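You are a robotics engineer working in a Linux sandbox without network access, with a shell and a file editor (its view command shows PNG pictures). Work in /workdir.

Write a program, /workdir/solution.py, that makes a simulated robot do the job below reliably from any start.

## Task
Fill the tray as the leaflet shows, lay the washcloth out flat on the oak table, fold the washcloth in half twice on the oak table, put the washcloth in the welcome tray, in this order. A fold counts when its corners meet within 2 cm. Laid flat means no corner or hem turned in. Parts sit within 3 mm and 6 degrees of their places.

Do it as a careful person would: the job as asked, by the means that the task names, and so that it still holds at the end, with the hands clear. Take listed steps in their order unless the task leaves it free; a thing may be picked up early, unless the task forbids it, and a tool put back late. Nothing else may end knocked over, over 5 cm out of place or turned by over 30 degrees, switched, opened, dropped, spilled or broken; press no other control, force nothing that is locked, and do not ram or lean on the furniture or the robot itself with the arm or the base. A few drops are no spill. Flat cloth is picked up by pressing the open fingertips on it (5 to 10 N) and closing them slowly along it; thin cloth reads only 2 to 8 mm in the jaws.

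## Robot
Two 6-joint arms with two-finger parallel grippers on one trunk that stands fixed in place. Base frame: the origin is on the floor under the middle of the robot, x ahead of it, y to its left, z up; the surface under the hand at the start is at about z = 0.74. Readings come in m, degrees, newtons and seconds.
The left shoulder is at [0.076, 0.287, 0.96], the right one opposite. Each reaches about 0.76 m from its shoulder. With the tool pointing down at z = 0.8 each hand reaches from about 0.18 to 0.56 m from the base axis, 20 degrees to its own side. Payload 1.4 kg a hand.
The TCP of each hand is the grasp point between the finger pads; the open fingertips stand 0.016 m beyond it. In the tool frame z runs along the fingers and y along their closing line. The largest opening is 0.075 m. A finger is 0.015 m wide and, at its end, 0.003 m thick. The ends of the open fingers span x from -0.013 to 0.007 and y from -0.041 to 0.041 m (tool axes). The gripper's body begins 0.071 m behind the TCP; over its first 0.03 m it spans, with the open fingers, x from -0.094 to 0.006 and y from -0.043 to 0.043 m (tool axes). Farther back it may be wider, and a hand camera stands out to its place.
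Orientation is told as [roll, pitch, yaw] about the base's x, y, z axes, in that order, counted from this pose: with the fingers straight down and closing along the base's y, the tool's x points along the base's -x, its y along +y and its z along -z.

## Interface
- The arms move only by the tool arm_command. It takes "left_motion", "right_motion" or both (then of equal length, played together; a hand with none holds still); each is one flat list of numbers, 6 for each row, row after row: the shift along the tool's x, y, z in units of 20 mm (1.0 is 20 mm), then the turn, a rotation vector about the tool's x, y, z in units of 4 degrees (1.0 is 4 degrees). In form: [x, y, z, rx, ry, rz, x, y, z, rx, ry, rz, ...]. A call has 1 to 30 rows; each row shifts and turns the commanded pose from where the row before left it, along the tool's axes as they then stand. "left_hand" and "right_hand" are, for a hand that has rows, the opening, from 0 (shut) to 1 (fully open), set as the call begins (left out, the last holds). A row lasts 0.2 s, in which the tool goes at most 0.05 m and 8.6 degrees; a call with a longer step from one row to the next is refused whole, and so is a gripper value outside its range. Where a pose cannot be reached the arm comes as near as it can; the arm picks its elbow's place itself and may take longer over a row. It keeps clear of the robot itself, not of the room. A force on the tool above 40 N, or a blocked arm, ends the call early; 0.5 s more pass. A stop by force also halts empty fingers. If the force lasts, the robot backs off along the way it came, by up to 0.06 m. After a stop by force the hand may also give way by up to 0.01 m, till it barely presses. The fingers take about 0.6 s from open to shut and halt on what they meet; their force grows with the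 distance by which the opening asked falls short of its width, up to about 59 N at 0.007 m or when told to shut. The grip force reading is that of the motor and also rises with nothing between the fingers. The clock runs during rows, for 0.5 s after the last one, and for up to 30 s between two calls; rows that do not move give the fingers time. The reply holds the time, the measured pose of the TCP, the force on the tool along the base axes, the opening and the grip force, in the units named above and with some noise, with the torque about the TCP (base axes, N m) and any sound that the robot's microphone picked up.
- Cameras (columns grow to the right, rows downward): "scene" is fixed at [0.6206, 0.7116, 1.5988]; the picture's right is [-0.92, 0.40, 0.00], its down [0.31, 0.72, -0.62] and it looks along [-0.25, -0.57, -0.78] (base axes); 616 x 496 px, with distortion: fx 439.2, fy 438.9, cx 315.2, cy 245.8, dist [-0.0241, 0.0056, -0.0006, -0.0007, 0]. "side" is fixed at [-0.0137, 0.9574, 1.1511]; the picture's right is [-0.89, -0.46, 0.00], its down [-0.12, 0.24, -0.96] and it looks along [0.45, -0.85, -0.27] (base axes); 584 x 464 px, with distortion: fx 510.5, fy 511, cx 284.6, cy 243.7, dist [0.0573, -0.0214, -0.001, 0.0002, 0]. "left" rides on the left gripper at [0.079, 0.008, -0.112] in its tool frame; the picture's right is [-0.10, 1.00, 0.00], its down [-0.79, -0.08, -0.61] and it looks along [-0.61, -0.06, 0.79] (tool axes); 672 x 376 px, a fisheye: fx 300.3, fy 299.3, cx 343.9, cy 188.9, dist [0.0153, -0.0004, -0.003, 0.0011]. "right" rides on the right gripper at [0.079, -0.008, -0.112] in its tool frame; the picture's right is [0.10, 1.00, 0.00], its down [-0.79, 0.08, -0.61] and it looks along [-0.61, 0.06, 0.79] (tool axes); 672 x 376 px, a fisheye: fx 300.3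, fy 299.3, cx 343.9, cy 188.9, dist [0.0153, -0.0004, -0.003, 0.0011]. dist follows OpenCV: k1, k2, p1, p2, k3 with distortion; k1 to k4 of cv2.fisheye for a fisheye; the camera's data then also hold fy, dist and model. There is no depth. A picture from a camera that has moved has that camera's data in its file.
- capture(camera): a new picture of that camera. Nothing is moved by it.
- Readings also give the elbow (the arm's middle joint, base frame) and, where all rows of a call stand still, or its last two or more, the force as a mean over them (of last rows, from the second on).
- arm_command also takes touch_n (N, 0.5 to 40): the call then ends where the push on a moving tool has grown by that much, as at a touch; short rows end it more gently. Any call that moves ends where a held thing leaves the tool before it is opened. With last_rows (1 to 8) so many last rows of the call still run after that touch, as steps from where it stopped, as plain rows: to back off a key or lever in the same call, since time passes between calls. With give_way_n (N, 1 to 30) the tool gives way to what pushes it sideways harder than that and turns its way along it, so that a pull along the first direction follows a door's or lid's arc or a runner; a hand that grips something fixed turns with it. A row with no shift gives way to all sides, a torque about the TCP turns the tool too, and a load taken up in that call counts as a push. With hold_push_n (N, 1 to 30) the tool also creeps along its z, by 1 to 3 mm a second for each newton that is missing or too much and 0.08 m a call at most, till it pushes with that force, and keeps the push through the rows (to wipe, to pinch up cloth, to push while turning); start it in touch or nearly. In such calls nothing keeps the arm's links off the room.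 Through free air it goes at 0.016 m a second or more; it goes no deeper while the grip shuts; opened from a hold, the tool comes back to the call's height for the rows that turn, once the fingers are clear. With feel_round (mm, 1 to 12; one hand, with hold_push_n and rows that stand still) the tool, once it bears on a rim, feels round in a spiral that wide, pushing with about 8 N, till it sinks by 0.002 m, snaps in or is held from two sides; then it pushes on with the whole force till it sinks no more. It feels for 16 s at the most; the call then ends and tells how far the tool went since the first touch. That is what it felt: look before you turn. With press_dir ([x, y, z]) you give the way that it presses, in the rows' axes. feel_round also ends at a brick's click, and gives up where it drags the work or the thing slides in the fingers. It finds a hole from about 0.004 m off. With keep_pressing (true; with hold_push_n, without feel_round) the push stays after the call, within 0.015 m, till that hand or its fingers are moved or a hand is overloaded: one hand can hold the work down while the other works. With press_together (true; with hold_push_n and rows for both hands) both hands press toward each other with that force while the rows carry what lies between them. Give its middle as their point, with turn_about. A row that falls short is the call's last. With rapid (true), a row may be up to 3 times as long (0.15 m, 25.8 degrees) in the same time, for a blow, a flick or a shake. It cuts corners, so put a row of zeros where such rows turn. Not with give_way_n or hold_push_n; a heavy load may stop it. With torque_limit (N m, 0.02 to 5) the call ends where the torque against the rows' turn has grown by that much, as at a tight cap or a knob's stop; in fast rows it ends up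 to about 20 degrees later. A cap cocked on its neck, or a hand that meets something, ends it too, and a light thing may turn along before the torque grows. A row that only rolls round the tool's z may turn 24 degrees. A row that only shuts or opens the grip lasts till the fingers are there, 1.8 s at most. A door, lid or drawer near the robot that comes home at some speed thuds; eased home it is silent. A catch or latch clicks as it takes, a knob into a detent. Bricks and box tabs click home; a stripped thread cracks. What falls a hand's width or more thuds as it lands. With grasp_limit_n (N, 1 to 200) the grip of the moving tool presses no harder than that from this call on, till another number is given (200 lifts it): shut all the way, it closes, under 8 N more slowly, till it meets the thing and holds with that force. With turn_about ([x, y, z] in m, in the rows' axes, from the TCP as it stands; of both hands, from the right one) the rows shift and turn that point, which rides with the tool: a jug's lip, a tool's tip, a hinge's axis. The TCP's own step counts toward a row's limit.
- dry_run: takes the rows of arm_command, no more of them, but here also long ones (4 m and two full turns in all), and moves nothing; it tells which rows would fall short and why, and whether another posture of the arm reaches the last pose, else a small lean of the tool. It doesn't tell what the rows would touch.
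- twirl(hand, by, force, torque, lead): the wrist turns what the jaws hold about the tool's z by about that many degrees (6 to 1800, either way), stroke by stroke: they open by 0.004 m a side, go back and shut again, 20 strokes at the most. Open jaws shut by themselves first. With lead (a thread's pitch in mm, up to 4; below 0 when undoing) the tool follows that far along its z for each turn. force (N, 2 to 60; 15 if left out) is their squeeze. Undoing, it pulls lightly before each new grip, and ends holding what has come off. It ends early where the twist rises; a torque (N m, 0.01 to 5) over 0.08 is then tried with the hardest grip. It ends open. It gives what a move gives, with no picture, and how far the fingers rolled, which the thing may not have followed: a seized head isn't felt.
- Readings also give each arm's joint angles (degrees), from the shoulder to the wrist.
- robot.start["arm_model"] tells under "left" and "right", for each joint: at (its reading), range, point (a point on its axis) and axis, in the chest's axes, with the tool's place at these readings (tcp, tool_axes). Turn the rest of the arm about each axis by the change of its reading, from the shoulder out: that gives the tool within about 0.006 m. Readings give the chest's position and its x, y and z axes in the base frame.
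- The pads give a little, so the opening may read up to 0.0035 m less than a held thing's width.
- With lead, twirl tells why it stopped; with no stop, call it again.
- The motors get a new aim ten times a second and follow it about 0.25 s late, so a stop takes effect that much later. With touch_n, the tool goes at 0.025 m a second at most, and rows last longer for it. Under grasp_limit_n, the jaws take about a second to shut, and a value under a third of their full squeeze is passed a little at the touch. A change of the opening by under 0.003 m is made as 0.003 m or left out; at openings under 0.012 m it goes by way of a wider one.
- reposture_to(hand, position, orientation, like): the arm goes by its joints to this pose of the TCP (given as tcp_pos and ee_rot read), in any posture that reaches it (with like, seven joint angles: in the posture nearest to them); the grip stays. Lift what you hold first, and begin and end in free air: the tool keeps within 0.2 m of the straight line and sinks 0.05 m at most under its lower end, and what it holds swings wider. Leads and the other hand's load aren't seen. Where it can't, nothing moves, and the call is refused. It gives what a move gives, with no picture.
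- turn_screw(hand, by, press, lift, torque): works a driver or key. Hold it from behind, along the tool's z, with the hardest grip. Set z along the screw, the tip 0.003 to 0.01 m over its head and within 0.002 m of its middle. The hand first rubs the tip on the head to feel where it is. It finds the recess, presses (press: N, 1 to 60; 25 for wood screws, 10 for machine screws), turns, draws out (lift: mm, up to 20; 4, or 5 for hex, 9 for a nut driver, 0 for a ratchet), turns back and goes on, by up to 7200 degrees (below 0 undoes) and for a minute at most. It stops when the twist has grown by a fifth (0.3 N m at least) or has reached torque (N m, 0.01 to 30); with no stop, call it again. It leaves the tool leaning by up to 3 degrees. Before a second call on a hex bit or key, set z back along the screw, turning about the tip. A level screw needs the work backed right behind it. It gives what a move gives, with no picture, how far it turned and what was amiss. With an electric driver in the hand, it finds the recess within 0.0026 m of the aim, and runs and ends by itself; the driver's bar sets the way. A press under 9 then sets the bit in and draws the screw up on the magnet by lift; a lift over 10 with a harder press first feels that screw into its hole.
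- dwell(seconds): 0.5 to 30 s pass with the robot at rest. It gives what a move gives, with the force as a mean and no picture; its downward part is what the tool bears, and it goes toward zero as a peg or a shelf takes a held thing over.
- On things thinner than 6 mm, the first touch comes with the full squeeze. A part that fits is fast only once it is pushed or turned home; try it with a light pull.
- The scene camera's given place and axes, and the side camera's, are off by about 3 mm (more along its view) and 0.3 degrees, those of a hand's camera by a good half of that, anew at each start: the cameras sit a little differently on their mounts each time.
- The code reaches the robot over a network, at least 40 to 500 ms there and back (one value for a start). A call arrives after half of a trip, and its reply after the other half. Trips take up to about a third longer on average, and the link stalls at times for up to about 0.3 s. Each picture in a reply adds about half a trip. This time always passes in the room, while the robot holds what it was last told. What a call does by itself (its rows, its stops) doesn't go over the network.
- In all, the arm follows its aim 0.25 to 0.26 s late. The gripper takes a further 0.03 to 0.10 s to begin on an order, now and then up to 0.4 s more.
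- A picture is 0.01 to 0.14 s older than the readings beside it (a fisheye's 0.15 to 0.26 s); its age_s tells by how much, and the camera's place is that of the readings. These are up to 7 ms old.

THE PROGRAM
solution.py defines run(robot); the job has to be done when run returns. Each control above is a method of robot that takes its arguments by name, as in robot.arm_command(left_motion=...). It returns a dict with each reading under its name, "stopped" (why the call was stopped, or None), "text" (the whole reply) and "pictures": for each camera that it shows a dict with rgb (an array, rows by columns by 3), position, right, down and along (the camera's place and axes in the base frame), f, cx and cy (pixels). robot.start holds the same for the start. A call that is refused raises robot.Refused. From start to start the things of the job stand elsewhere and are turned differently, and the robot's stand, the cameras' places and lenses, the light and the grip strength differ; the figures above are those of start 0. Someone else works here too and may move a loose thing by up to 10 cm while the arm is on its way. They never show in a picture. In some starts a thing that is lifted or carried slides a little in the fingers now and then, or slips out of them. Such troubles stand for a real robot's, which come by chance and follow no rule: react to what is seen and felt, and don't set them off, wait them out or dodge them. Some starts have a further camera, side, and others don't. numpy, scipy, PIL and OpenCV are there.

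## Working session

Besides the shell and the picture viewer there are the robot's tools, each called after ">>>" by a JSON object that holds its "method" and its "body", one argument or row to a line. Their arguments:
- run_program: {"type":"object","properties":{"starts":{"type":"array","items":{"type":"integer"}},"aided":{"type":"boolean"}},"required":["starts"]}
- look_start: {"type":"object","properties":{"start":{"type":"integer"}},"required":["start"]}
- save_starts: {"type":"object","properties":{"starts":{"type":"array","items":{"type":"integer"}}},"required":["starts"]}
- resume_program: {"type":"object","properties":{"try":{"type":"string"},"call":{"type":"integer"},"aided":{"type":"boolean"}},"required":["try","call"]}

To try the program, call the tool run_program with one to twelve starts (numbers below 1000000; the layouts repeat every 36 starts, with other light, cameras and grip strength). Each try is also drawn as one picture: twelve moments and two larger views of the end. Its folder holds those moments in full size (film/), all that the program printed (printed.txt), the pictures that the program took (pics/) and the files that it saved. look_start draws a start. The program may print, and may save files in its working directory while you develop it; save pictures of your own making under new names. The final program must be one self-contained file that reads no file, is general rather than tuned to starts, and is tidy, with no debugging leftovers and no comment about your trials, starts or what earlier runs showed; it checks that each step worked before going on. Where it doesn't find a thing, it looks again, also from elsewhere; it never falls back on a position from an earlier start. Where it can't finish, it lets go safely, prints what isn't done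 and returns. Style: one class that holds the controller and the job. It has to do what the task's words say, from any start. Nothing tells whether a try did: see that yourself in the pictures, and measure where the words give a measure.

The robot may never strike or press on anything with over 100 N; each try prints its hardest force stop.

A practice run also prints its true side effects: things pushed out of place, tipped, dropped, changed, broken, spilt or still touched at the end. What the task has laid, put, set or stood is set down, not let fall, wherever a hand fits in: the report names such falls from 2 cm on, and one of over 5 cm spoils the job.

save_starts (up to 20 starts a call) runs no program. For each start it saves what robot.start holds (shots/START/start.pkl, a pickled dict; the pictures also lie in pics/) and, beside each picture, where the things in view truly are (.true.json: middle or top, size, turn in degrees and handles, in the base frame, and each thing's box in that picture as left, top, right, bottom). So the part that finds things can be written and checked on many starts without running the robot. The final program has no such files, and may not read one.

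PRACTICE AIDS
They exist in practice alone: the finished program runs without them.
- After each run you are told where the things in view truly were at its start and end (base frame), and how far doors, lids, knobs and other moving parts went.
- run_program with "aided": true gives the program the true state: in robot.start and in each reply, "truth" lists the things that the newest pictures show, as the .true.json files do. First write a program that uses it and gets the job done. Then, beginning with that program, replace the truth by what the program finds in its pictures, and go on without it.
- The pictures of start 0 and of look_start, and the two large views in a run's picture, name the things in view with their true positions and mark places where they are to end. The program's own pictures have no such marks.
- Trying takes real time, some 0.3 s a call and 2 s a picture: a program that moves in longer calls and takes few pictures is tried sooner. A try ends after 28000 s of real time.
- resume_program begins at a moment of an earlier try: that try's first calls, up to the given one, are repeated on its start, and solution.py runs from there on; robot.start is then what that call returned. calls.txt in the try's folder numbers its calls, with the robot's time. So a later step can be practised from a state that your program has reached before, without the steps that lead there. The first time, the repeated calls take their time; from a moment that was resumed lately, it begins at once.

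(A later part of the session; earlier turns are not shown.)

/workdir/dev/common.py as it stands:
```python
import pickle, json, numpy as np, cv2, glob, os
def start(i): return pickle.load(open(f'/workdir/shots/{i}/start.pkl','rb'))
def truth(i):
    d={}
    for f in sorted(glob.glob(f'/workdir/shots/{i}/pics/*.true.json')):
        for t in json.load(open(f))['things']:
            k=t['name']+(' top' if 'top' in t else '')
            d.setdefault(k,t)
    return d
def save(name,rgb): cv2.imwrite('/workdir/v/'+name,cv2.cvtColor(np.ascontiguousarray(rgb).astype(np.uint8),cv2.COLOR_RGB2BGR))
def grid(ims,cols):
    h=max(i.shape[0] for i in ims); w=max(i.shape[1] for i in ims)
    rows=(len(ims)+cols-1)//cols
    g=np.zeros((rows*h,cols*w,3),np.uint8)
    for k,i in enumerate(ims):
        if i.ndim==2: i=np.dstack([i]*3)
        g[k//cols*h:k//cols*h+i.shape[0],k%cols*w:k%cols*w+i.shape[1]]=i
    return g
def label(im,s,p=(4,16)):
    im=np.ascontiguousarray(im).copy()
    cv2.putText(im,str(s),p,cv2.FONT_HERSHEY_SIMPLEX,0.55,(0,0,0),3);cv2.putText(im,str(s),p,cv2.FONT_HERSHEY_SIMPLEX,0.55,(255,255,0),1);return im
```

```bash
cd /workdir/runs/003_start0; ls . pics film; cut -c1-400 printed.txt; cat calls.txt | cut -c1-200 | head -50
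```

```text
.:
calls.txt
film
film.png
pics
printed.txt
solution.py

film:
00_0s.png
01_7s.png
02_7s.png
03_15s.png
04_23s.png
05_23s.png
06_28s.png
07_28s.png
08_35s.png
09_42s.png
10_42s.png
11_43s.png

pics:
000_left.json
000_left.png
000_right.json
000_right.png
000_scene.json
000_scene.png
000_side.json
000_side.png
002_right.json
002_right.png
004_right.json
004_right.png
007_right.json
007_right.png
009_right.json
009_right.png
011_right.json
011_right.png
014_right.json
014_right.png
016_right.json
016_right.png
018_right.json
018_right.png
021_right.json
021_right.png
023_right.json
023_right.png
025_right.json
025_right.png
026_scene.json
026_scene.png
028_right.json
028_right.png
030_right.json
030_right.png
033_right.json
033_right.png
035_right.json
035_right.png
039_right.json
039_right.png
/workdir/runs/003_start0 ['.link', 'solution.py', 'printed.txt', 'pics'] ['Refused', 'start']
go right [ 0.4  -0.2   1.05] err [ 0.1  1.  -0.8] [0.2 0.4 0. ] [-0.8, 0.9, -1.7] [20.6, -6.1, 0.0, 100.4, 47.9, 102.8, 16.2] None t 1.9 wall 1.6 []
t: 1.9
left_tcp_pos: [0.2494, 0.1089, 1.0323]
left_ee_rot: [-0.7, 0.0, -0.2]
left_ft_force: [-0.4, -0.5, -1.1]
left_moment: [-0.01, 0.01, -0.04]
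left_gripper_width: 0.0752
left_grip_force: 0.1
left_joint angles: [39.0, 7.1, 0.0, 85.1, 87.4, 89.5, 38.9]
left_elbow: [0.101, 0.2667, 1.2221]
right_tcp_pos: [0.4001, -0.199, 1.0492]
right_ee_rot: [0.2, -39.6, -0.1]
right_ft_force: [-0.8, 0.9, -1.7]
right_moment: [-0.03, -0.02, -0.05]
right_gripper_width: 0.0752
right_grip_force: 0.1
right_joint angles: [20.6, -6.1, 0.0, 100.4, 47.9, 102.8, 16.2]
right_elbow: [0.053, -0.3031, 1.223]
right joints allow a turn about the tool's z of: [100.0, -140.0]
chest position: [-0.0001, -0.0001, 0.96]
chest axes: [[1.0, 0.0, 0.0], [0.0, 1.0, 0.0], [0.0, 0.0, 1.0]]
taken dict_keys(['stopped', 'text', 'taken', 'truth', 'pictures'])
go right [ 0.55 -0.2   1.05] err [ 0.2  3.8 -0.5] [0.1 0.4 0.1] [-1.1, -0.5, 0.6] [15.6, 10.5, 0.0, 95.5, 15.4, 103.3, 8.1] None t 4.5 wall 1.3 []
go right [ 0.74 -0.05  1.1 ] err [-92.6 -75.1 -19.3] [ 0.6 -6.1  0.1] [-2.5, -1.3, 0.1] [20.1, 53.1, 0.0, 18.3, 54.0, 106.2, 11.9] None t 6.8 wall 1.1 []
go right [ 0.68 -0.05  0.99] err [-82.4 -74.  -30.2] [ 0.  -4.7  0.1] [4.4, 1.8, 0.5] [22.4, 30.9, 0.0, 84.2, 12.3, 108.0, 13.3] None t 9.1 wall 1.4 []
go right [ 0.62 -0.05  0.88] err [-75.2 -71.3 -30.6] [ 0.2 -5.1  0.1] [0.4, 0.2, 1.6] [25.4, 31.8, 0.0, 110.9, -15.0, 110.4, 15.3] None t 11.4 wall 1.2 []
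go right [ 0.74 -0.19  1.1 ] err [-94.7 -71.4 -22. ] [ 0.  -5.3 -0.2] [-5.8, 0.4, -3.1] [4.7, 35.8, 0.0, 50.2, 38.8, 94.0, 2.9] None t 14.7 wall 1.7 []
go right [ 0.68 -0.19  0.99] err [-85.3 -75.1 -33.1] [-0.1 -4.2 -0.2] [1.9, 0.1, 0.7] [4.8, 23.3, 0.0, 96.4, 6.2, 94.0, 2.9] None t 17.0 wall 1.3 []
go right [ 0.62 -0.19  0.88] err [-75.8 -73.5 -31.2] [ 0.1 -4.9  0.2] [1.0, 0.2, 1.1] [5.5, 25.4, 0.0, 122.4, -22.6, 94.4, 3.1] None t 19.2 wall 1.2 []
go right [ 0.74 -0.33  1.1 ] err [-95.  -74.  -22.6] [-0.1 -5.2 -0.2] [-7.2, 1.2, -3.2] [-12.3, 39.5, 0.0, 43.9, 42.0, 80.2, -7.0] None t 22.7 wall 2.4 []
go right [ 0.68 -0.33  0.99] err [-83.4 -73.4 -35.1] [ 0.2 -4.2 -0.3] [3.8, -1.1, 0.1] [-13.6, 26.2, 0.0, 92.6, 7.8, 79.1, -7.8] None t 25.0 wall 1.1 []
go right [ 0.62 -0.33  0.88] err [-72.3 -74.5 -31.6] [-0.  -5.  -0.2] [1.2, 0.3, 1.0] [-15.4, 28.1, 0.0, 117.9, -20.0, 77.6, -8.9] None t 27.3 wall 1.6 []
go right [ 0.45 -0.2   0.98] err [-81.8 -71.8 -50.3] [ 0.3 -4.8  0.2] [1.1, -0.5, 0.1] [4.7, 14.2, 0.0, 99.4, 61.6, 90.1, 4.4] None t 30.7 wall 2.1 []
go right [ 0.5   -0.175  0.88 ] err [-77.8 -72.8 -44.7] [ 0.4 -4.6  0.2] [-2.7, -0.5, 0.1] [7.4, 32.3, 0.0, 96.1, 47.1, 90.1, 7.2] None t 32.7 wall 1.4 []
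go right [ 0.5   -0.175  0.82 ] err [-69.6 -71.3 -40.5] [ 0.5 -4.9  0.2] [-1.8, -0.7, 3.1] [7.4, 39.5, 0.0, 98.3, 37.3, 90.1, 7.2] None t 34.6 wall 1.5 []
go right [ 0.59 -0.09  0.83] err [-69.9 -71.3 -34.7] [ 0.4 -5.1  0.2] [-5.6, -1.6, -1.0] [15.7, 62.1, 0.0, 51.9, 60.9, 90.9, 15.4] None t 36.9 wall 2.4 []
go right [ 0.59 -0.09  0.9 ] err [-77.3 -72.7 -40.3] [ 0.3 -4.4  0.3] [-1.7, -0.7, -0.3] [15.8, 58.4, 0.0, 44.3, 72.9, 90.9, 15.5] None t 38.8 wall 0.9 []
go right [ 0.4  -0.34  0.9 ] err [-75.2 -74.8 -54.6] [-0.1 -4.4 -0. ] [2.0, -0.8, -0.3] [-21.2, 16.0, 0.0, 117.6, 42.3, 88.5, -21.1] None t 41.8 wall 1.8 []
{'stopped': None, 'text': "right hand would fall short: row 9, 10, 11, 12, 13, 14 (row 9: the arm can't take that pose from this posture; short by 0.029 m and 0.0 degrees; no clear posture reaches the last pose from here)", 'right hand would fall short': "row 9, 10, 11, 12, 13, 14 (row 9: the arm can't take that pose from this posture; short by 0.029 m and 0.0 degrees; no clear posture reaches the
1 1.9 s arm_command
2 2.2 s capture
3 4.5 s arm_command
4 4.8 s capture
5 6.8 s arm_command
6 7.1 s capture
7 9.1 s arm_command
8 9.4 s capture
9 11.4 s arm_command
10 11.7 s capture
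11 14.7 s arm_command
12 15.0 s capture
13 17.0 s arm_command
14 17.3 s capture
15 19.2 s arm_command
16 19.6 s capture
17 22.7 s arm_command
18 23.0 s capture
19 25.0 s arm_command
20 25.3 s capture
21 27.3 s arm_command
22 27.6 s capture
23 28.1 s capture
24 30.7 s arm_command
25 31.0 s capture
26 32.7 s arm_command
27 33.0 s capture
28 34.6 s arm_command
29 34.9 s capture
30 36.9 s arm_command
31 37.2 s capture
32 38.8 s arm_command
33 41.8 s arm_command
34 42.1 s capture
35 42.6 s dry_run
```

View /workdir/runs/003_start0/film.png

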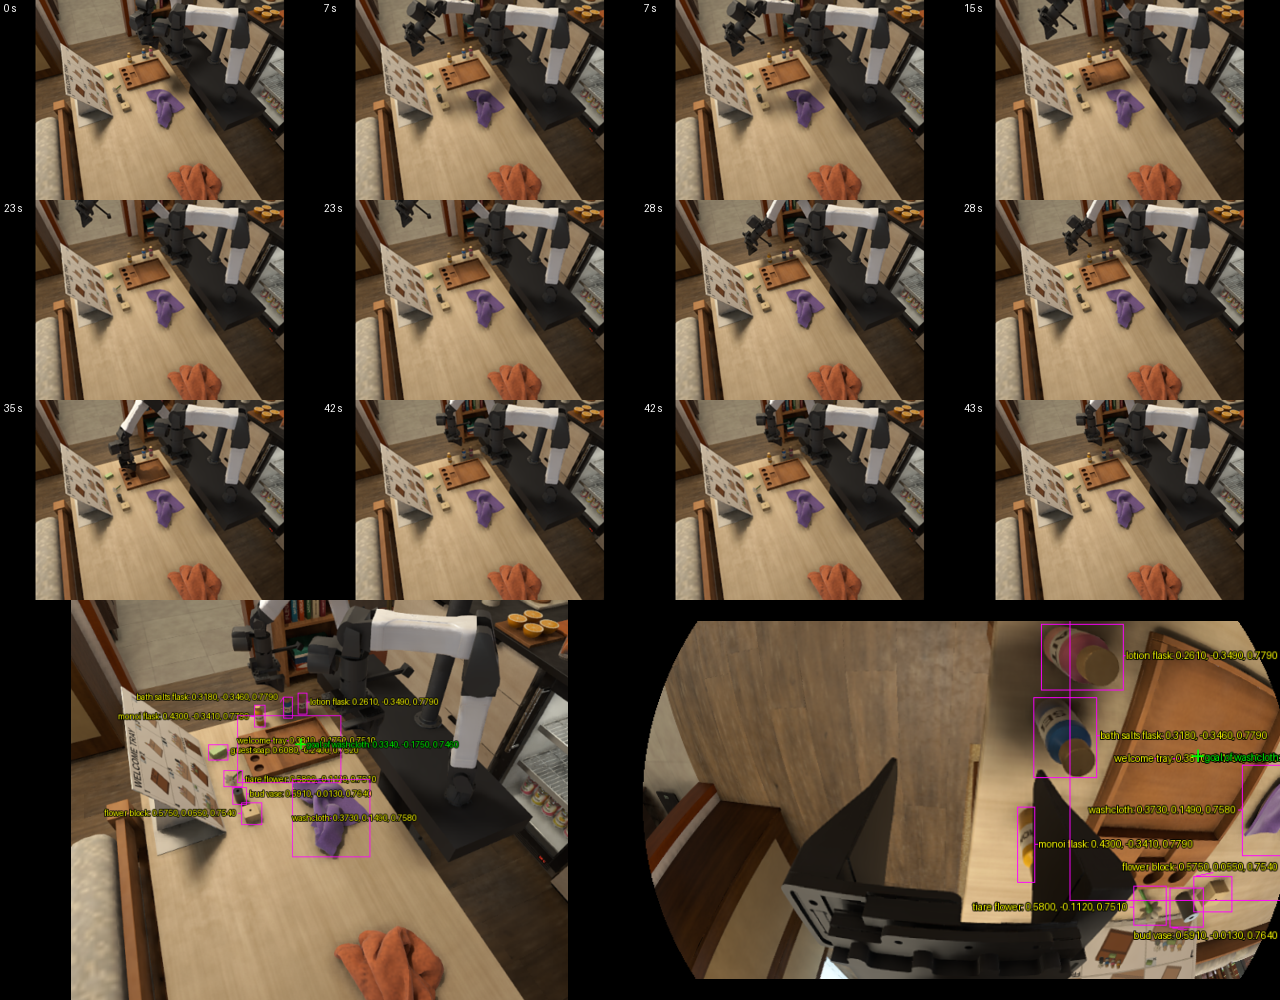

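```bash
cd /workdir/dev; cat >> common.py <<'E'
def pic(run,name):
    b=f'/workdir/runs/{run}/pics/{name}'
    d=json.load(open(b+'.json'))
    for k in ('position','right','down','along','dist'): d[k]=np.array(d[k],float)
    d['rgb']=cv2.cvtColor(cv2.imread(b+'.png'),cv2.COLOR_BGR2RGB)
    return d
def picnames(run,cam=''):
    return sorted(os.path.basename(f)[:-4] for f in glob.glob(f'/workdir/runs/{run}/pics/*{cam}.png'))
E
python3 -c "
from common import *
r='003_start0'
n=picnames(r,'right')
save('a.png',grid([label(pic(r,k)['rgb'][::-1,::-1],k) for k in n[1:13]],3))
"
```

```text
(no output)
```

View /workdir/v/a.png

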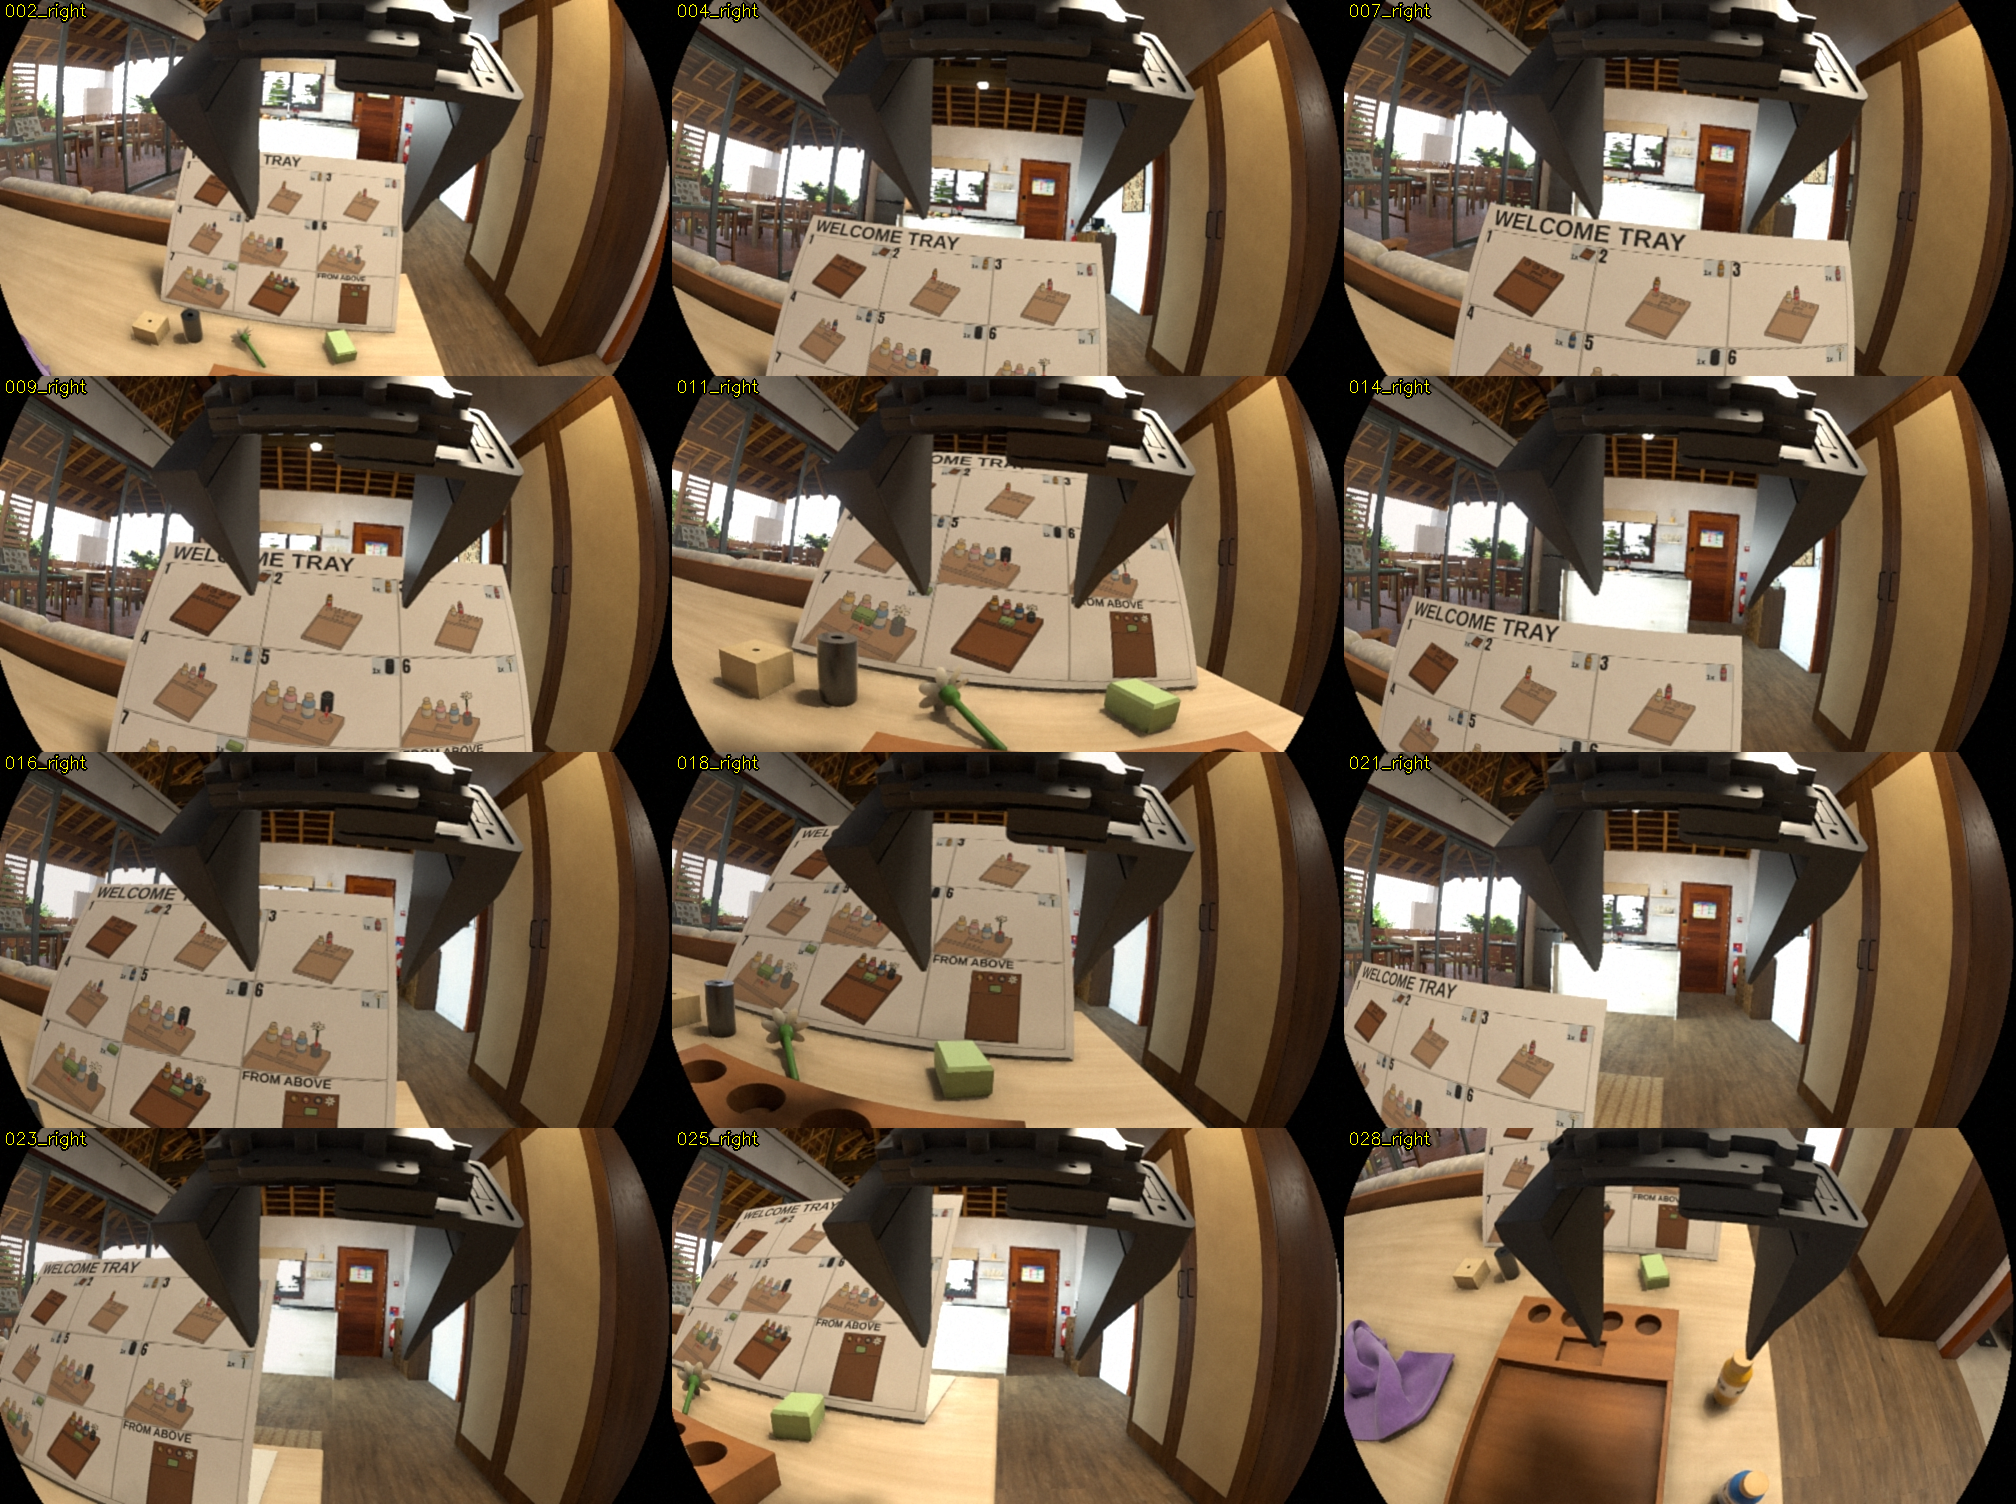

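```bash
cd /workdir/dev; python3 -c "
from common import *
r='003_start0'
def z(n,x0,y0,x1,y1,k): return cv2.resize(pic(r,n)['rgb'][::-1,::-1][y0:y1,x0:x1],None,fx=k,fy=k,interpolation=cv2.INTER_CUBIC)
save('a.png',grid([z('011_right',110,130,540,376,3),z('009_right',110,150,540,376,3)],1))
n=picnames(r,'right')
save('b.png',grid([label(pic(r,k)['rgb'][::-1,::-1],k) for k in n[13:]],2))
"
```

```text
(no output)
```

View /workdir/v/a.png

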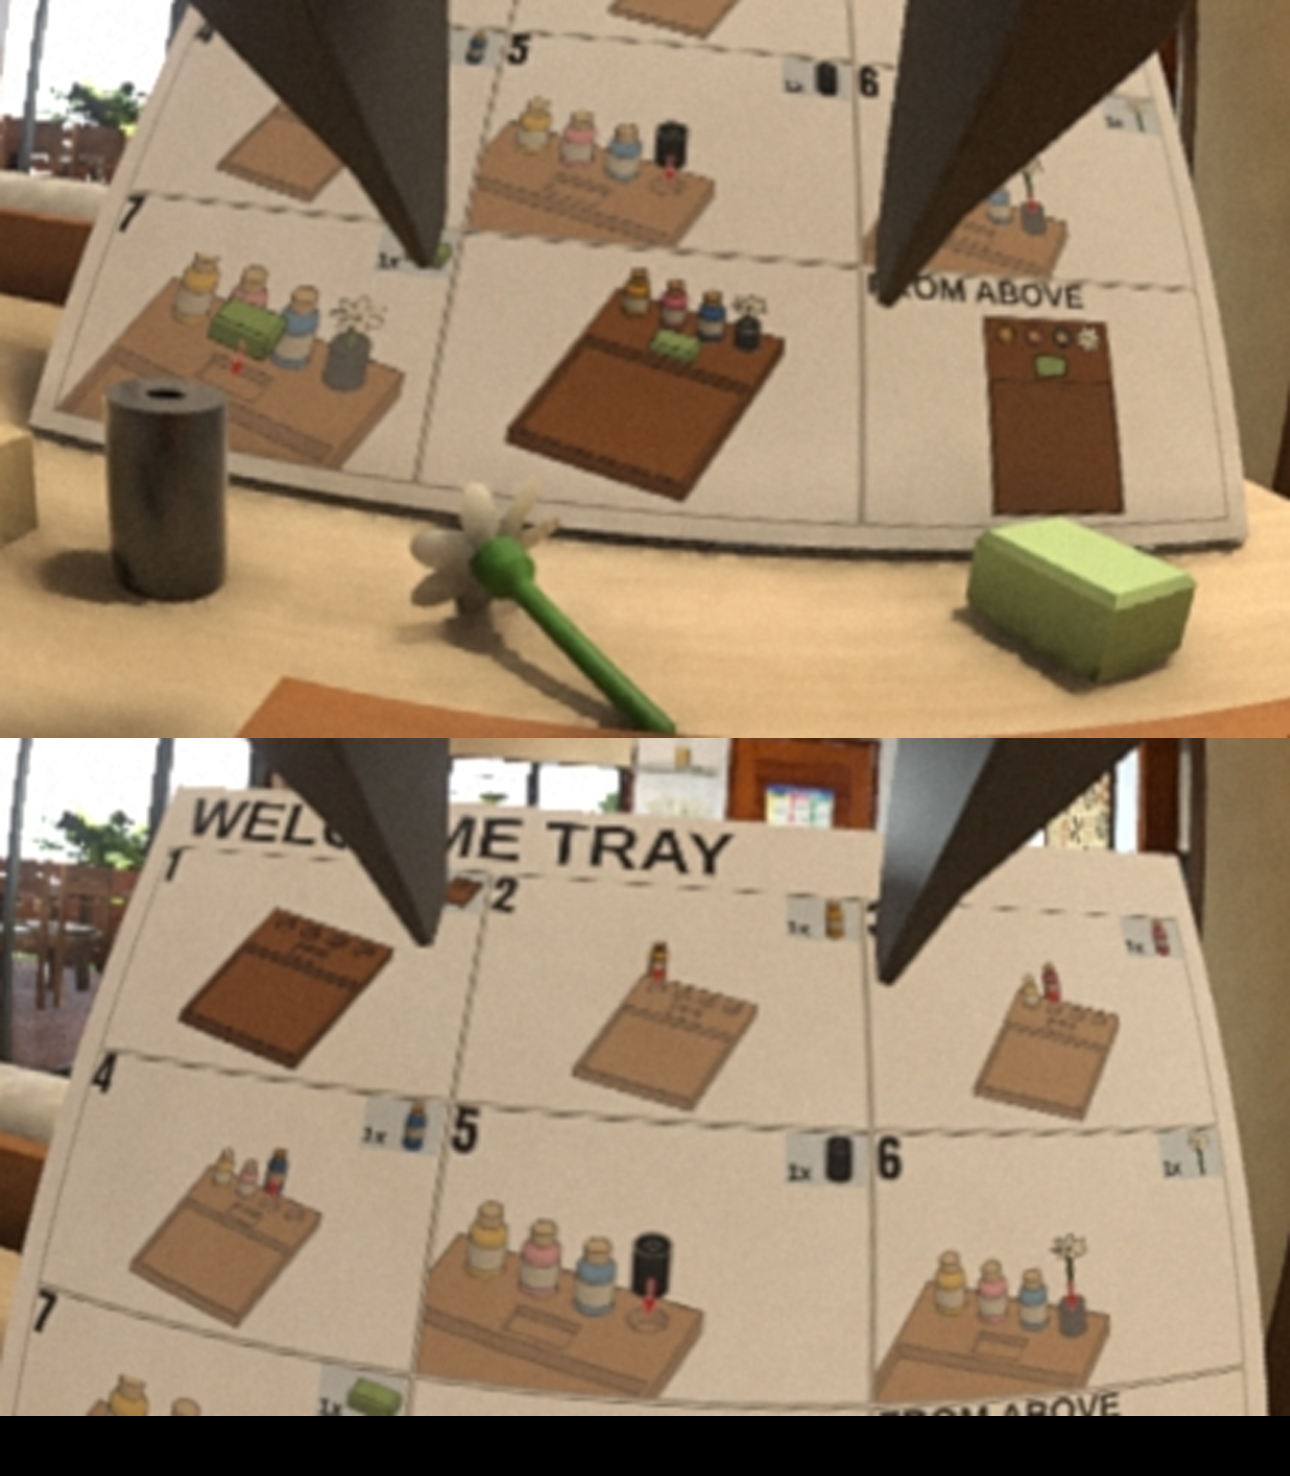

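View /workdir/v/b.png

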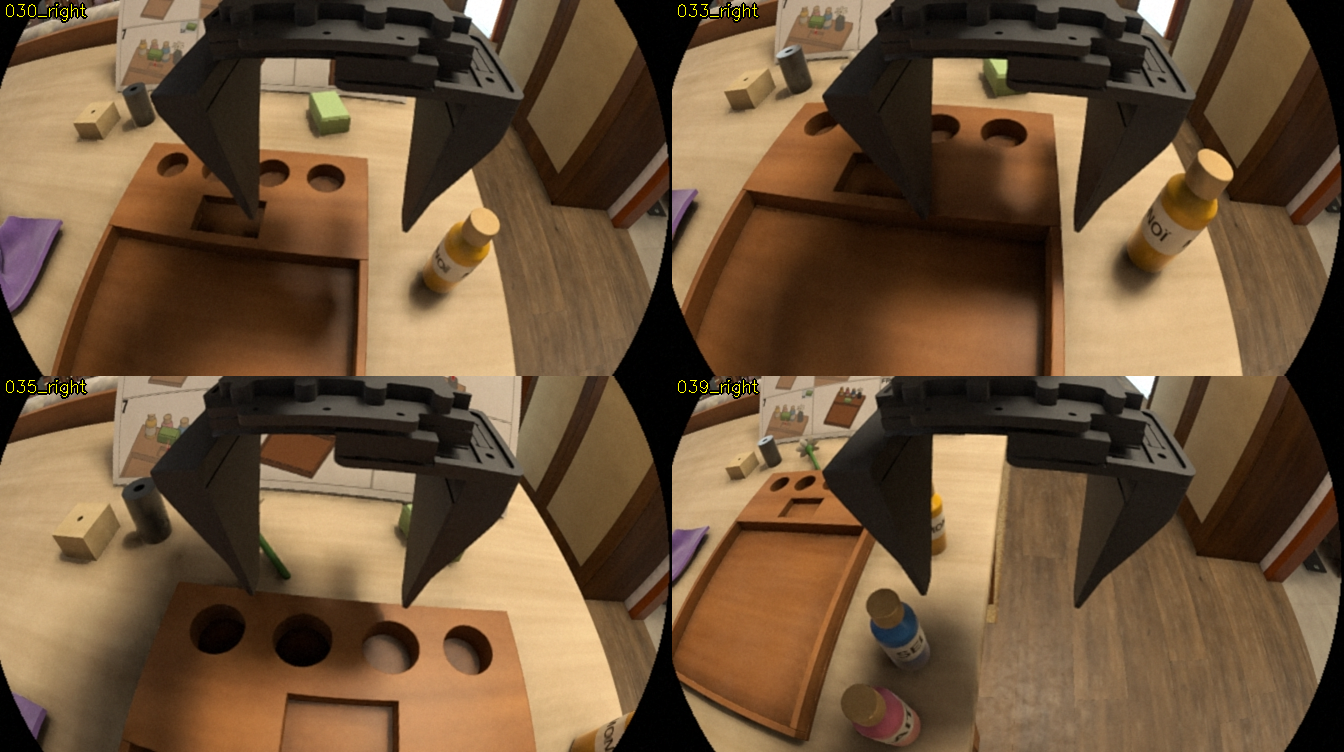

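```bash
cd /workdir/dev; cat > kin.py <<'E'
import numpy as np, cv2, pickle, time
from scipy.spatial.transform import Rotation as Rot
R0=np.diag([-1.,1,-1])
def rpy(r,p,y): return Rot.from_euler('xyz',[r,p,y],degrees=True).as_matrix()@R0
def rv(v): return cv2.Rodrigues(np.array(v,float))[0]
def lg(R): return Rot.from_matrix(R).as_rotvec()
J=[0,1,3,4,5,6]
class Arm:
    def __init__(s,start,h):
        m=start['arm_model'][h]; s.h=h; s.sg=1 if h=='right' else -1
        s.q0=np.radians(m['at'])[J]; s.lim=np.radians(m['range'])[J]
        s.pt=np.array(m['point'])[J]+start['chest position']; s.ax=np.array(m['axis'])[J]
        s.ax/=np.linalg.norm(s.ax,axis=1)[:,None]
        s.p0=np.array(m['tcp'])+start['chest position']; s.R0=Rot.from_matrix(np.array(m['tool_axes']).T).as_matrix()
        P=s.pt
        W=P[5]+s.ax[5]*((P[4]-P[5])@s.ax[5])
        s.w=s.R0.T@(W-s.p0)
        s.off=np.linalg.norm((P[1]-P[0])[:2]); s.l1=np.linalg.norm(P[2]-P[1]); s.l2=np.linalg.norm(P[3]-P[2]); s.l3=np.linalg.norm(W-P[3])
        d=P[3]-P[2]; s.dl=s.q0[1]+s.q0[2]-np.arctan2(np.hypot(d[0],d[1]),d[2])
    def fk(s,q,full=False):
        R=np.eye(3);t=np.zeros(3);pts=[];axs=[]
        for a,c,d in zip(s.ax,s.pt,q-s.q0):
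            pts.append(R@c+t);axs.append(R@a)
            Q=rv(a*d); t=t+R@(c-Q@c); R=R@Q
        if full: return R@s.p0+t,R@s.R0,np.array(pts),np.array(axs)
        return R@s.p0+t,R@s.R0
    def ik(s,p,R):
        W=p+R@s.w; d=W-s.pt[0]; a=np.arctan2(d[1],d[0])
        e=np.array([np.cos(a),np.sin(a),0]);n=np.array([-e[1],e[0],0]);z=R[:,2]
        th=np.arctan2(z@e,z[2])%(2*np.pi)
        r=np.hypot(d[0],d[1])-s.off-s.l3*np.sin(th); hgt=W[2]-s.pt[1,2]-s.l3*np.cos(th)
        c=(r*r+hgt*hgt-s.l1**2-s.l2**2)/(2*s.l1*s.l2)
        if abs(c)>1: return None
        b=np.arccos(c); q2=np.arctan2(r,hgt)-np.arctan2(s.l2*np.sin(b),s.l1+s.l2*c)
        q3=b+s.dl
        fw=-np.cos(th)*e+np.array([0,0,np.sin(th)])
        q5=np.pi/2-s.sg*np.arcsin(np.clip(z@n,-1,1))
        q6=s.sg*np.arctan2(R[:,1]@fw,-R[:,0]@fw)
        return np.array([s.sg*a,q2,q3,th-q2-q3,q5,q6])
    def margin(s,q):
        if q is None: return -1
        return np.degrees(min((q-s.lim[:,0]).min(),(s.lim[:,1]-q).min(),q[2]-s.dl))
def project(c,P,pose=None):
    pos,R=pose if pose is not None else campose(c)
    X=(np.asarray(P,float)-pos)@R; k=c['dist']
    if c['model']=='fisheye':
        r=np.hypot(X[...,0],X[...,1])+1e-12; t=np.arctan2(r,X[...,2]); t2=t*t
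        m=t*(1+t2*(k[0]+t2*(k[1]+t2*(k[2]+t2*k[3]))))/r; x=X[...,0]*m;y=X[...,1]*m
    else:
        z=np.maximum(X[...,2],1e-3);a=X[...,0]/z;b=X[...,1]/z;r2=np.minimum(a*a+b*b,2);m=1+r2*(k[0]+r2*(k[1]+r2*k[4]))
        x=a*m+2*k[2]*a*b+k[3]*(r2+2*a*a);y=b*m+k[2]*(r2+2*b*b)+2*k[3]*a*b
    return np.stack([c['f']*x+c['cx'],c['fy']*y+c['cy']],-1)
def rays(c,uv,pose=None):
    pos,R=pose if pose is not None else campose(c)
    uv=np.asarray(uv,float);x=(uv[...,0]-c['cx'])/c['f'];y=(uv[...,1]-c['cy'])/c['fy'];k=c['dist']
    if c['model']=='fisheye':
        d=np.hypot(x,y)+1e-12;t=d.copy()
        for _ in range(5): t2=t*t;t=d/(1+t2*(k[0]+t2*(k[1]+t2*(k[2]+t2*k[3]))))
        v=np.stack([np.sin(t)*x/d,np.sin(t)*y/d,np.cos(t)],-1)
    else:
        a,b=x,y
        for _ in range(6):
            r2=a*a+b*b;m=1+r2*(k[0]+r2*(k[1]+r2*k[4]))
            a,b=(x-2*k[2]*a*b-k[3]*(r2+2*a*a))/m,(y-k[2]*(r2+2*b*b)-2*k[3]*a*b)/m
        v=np.stack([a,b,np.ones_like(a)],-1);v/=np.linalg.norm(v,axis=-1,keepdims=True)
    return v@R.T
def campose(c):
    return np.array(c['position'],float),Rot.from_matrix(np.array([c['right'],c['down'],c['along']]).T).as_matrix()
def onplane(c,uv,z,pose=None):
    pose=pose if pose is not None else campose(c)
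    v=rays(c,uv,pose);return pose[0]+v*((z-pose[0][2])/v[...,2])[...,None]
def ortho(c,x0,x1,y0,y1,z,res=0.001,pose=None):
    X,Y=np.meshgrid(np.arange(x1,x0,-res),np.arange(y1,y0,-res),indexing='ij')
    uv=project(c,np.stack([X,Y,np.full_like(X,z)],-1),pose).astype(np.float32)
    return cv2.remap(c['rgb'],uv[...,0],uv[...,1],cv2.INTER_CUBIC)
class C:
    def __init__(s,robot):
        s.r=robot; s.last=robot.start
        s.arm={h:Arm(pickle.load(open('/workdir/shots/0/start.pkl','rb')),h) for h in('left','right')}
        s.cmd={h:s.pose(h) for h in('left','right')}; s.log=[]
    def pose(s,h): return np.array(s.last[h+'_tcp_pos']),rpy(*s.last[h+'_ee_rot'])
    def q(s,h): return np.radians(s.last[h+'_joint angles'])[J]
    def path(s,h,p,R,v,w,n=None):
        p0,Ra=s.cmd[h]; p=np.array(p,float); r=lg(Ra.T@R)
        n=n or int(max(1,np.ceil(np.linalg.norm(p-p0)/v),np.ceil(np.degrees(np.linalg.norm(r))/w)))
        return [(p0+(p-p0)*k/n,Ra@rv(r*k/n)) for k in range(1,n+1)]
    def rows(s,h,path):
        out=[];p0,Ra=s.cmd[h]
        for p,R in path:
            if s.arm[h].margin(s.arm[h].ik(p,R))<0.5: raise ValueError(f'unreachable {h} {p} {s.arm[h].ik(p,R)}')
        for p,R in path:
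            out+=list(Ra.T@(p-p0)/0.02)+list(np.degrees(lg(Ra.T@R))/4); p0,Ra=p,R
        s.cmd[h]=(p0,Ra)
        return [float(x) for x in out]
    def call(s,hs,**k):
        t0=time.time(); s.last=s.r.arm_command(**k)
        for h in hs:
            q,Q=s.pose(h);p,R=s.cmd[h]
            print('go',h,np.round(p,4),'err',np.round((q-p)*1000,1),np.round(np.degrees(lg(Q@R.T)),1),'dq',np.round(np.degrees(s.q(h)-s.arm[h].ik(p,R)),1),'F',s.last[h+'_ft_force'],'w',s.last[h+'_gripper_width'],s.last[h+'_grip_force'],s.last['stopped'],'t',s.last['t'],'wall %.1f'%(time.time()-t0))
        s.log.append(dict(kind='move',cmd=dict(s.cmd),args=k,r={a:b for a,b in s.last.items() if a!='pictures'}))
    def go(s,h,p,R=None,v=0.03,w=7,hand=None,still=0,**k):
        R=s.cmd[h][1] if R is None else R
        if hand is not None: k[h+'_hand']=hand
        P=s.path(h,p,R,v,w);P+=[P[-1]]*still
        for i in range(0,len(P),30): s.call([h],**{h+'_motion':s.rows(h,P[i:i+30])},**k)
    def both(s,pl,Rl,pr,Rr,v=0.03,w=7,**k):
        Rl=s.cmd['left'][1] if Rl is None else Rl;Rr=s.cmd['right'][1] if Rr is None else Rr
        n=max(len(s.path('left',pl,Rl,v,w)),len(s.path('right',pr,Rr,v,w)))
        A=s.path('left',pl,Rl,v,w,n);B=s.path('right',pr,Rr,v,w,n)
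        for i in range(0,n,30): s.call(['left','right'],left_motion=s.rows('left',A[i:i+30]),right_motion=s.rows('right',B[i:i+30]),**k)
    def see(s,cam):
        r=s.r.capture(camera=cam); c=r['pictures'][cam]
        s.log.append(dict(kind='pic',cam=cam,pic=c,truth=r.get('truth'),cmd=dict(s.cmd),r={a:b for a,b in s.last.items() if a!='pictures'}))
        s.truth=r.get('truth')
        return c
    def dump(s): pickle.dump(s.log,open('log.pkl','wb'))
E
python3 -c "
from kin import *; from common import *
s=start(0)
for h in ('left','right'):
    a=Arm(s,h); print(a.w,a.off,a.l1,a.l2,a.l3,np.degrees(a.dl))
    rng=np.random.default_rng(0)
    for k in range(4):
        q=a.q0+rng.normal(size=6)*0.3
        print(np.degrees(a.ik(*a.fk(q))-q).round(2))
    for i in (1,2,5):
        s2=start(i);q=np.radians(s2[h+'_joint angles'])[J];p,R=a.fk(q);print(((p-s2[h+'_tcp_pos'])*1000).round(1),np.degrees(lg(R@rpy(*s2[h+'_ee_rot']).T)).round(2))
"
```

```text
[-4.39844097e-02 -3.58634965e-05 -1.66268239e-01] 0.01997523466695698 0.2640428184973036 0.252185110583476 0.07401634604458333 13.754753264248064
[ 0.01  0.02 -0.02  0.    0.    0.01]
[ 0.01  0.02 -0.02  0.01  0.    0.01]
[ 0.01  0.02 -0.02  0.01  0.01  0.01]
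[ 0.01  0.02 -0.02  0.   -0.    0.01]
[ 0.1 -0.3  0.2] [-0.1  -0.03 -0.  ]
[-0.3  0.1 -0.1] [0.08 0.08 0.  ]
[ 0.  -0.1 -0.1] [-0.03  0.02  0.  ]
[-4.40656657e-02 -1.21659240e-05 -1.66307663e-01] 0.02000024999843753 0.26394622558392467 0.25227433480241307 0.0739792094566089 13.759242245986886
[ 0.    0.01 -0.    0.01  0.    0.  ]
[ 0.    0.01 -0.01  0.01  0.    0.  ]
[ 0.    0.01 -0.02  0.02  0.    0.  ]
[ 0.    0.01 -0.    0.   -0.    0.  ]
[-0.2 -0.3 -0.3] [ 0.03  0.07 -0.  ]
[ 0.1 -0.3  0.1] [ 0.01 -0.1  -0.  ]
[ 0.  -0.3 -0.3] [-0.02  0.09 -0.  ]
```

```bash
cd /workdir; cat > solution.py <<'E'
import sys; sys.path.insert(0,'/workdir/dev')
from kin import *
def run(robot):
    c=C(robot); rng=np.random.default_rng(1)
    T=[t for t in robot.start['truth'] if t['name']=='welcome tray' and 'top' in t][0]['top']
    tc=np.array([T[0]+0.047,T[1],0.762])
    P=np.array([[x,y,0] for x in np.linspace(-.15,.15,7) for y in np.linspace(-.105,.105,5)])+tc
    for h,o,park in (('right','left',[0.25,0.42,0.98]),('left','right',[0.2,-0.55,0.98])):
        c.go(o,park,rpy(0,0,0))
        cam=robot.start['pictures'][h]; cp,cR=campose(cam)
        p0=np.array(robot.start[h+'_tcp_pos']);Ra=rpy(*robot.start[h+'_ee_rot'])
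        tp=Ra.T@(cp-p0);tR=Ra.T@cR
        n=0
        while n<22:
            p=np.array([rng.uniform(.22,.6),rng.uniform(-.45,.05) if h=='right' else rng.uniform(-.2,.2),rng.uniform(.87,1.03)])
            R=rv([0,0,np.radians(rng.uniform(-100,100))])@rpy(rng.uniform(-15,15),rng.uniform(-45,25),0)
            if any(c.arm[h].margin(c.arm[h].ik(*x))<4 for x in c.path(h,p,R,0.03,7)[1:]): continue
            if np.linalg.norm(c.arm[h].fk(c.arm[h].ik(p,R),True)[2][3][:2]-c.arm[h].pt[0][:2])<0.15: continue
            uv=project(cam,P,(p+R@tp,R@tR))
            ok=(uv[:,0]>60)&(uv[:,0]<620)&(uv[:,1]>5)&(uv[:,1]<230)
            if ok.mean()<0.8: continue
            c.go(h,p,R,v=0.04,w=8); c.see(h); n+=1
            if n%8==0: c.see('scene')
    c.dump()
E
```

```text
(no output)
```

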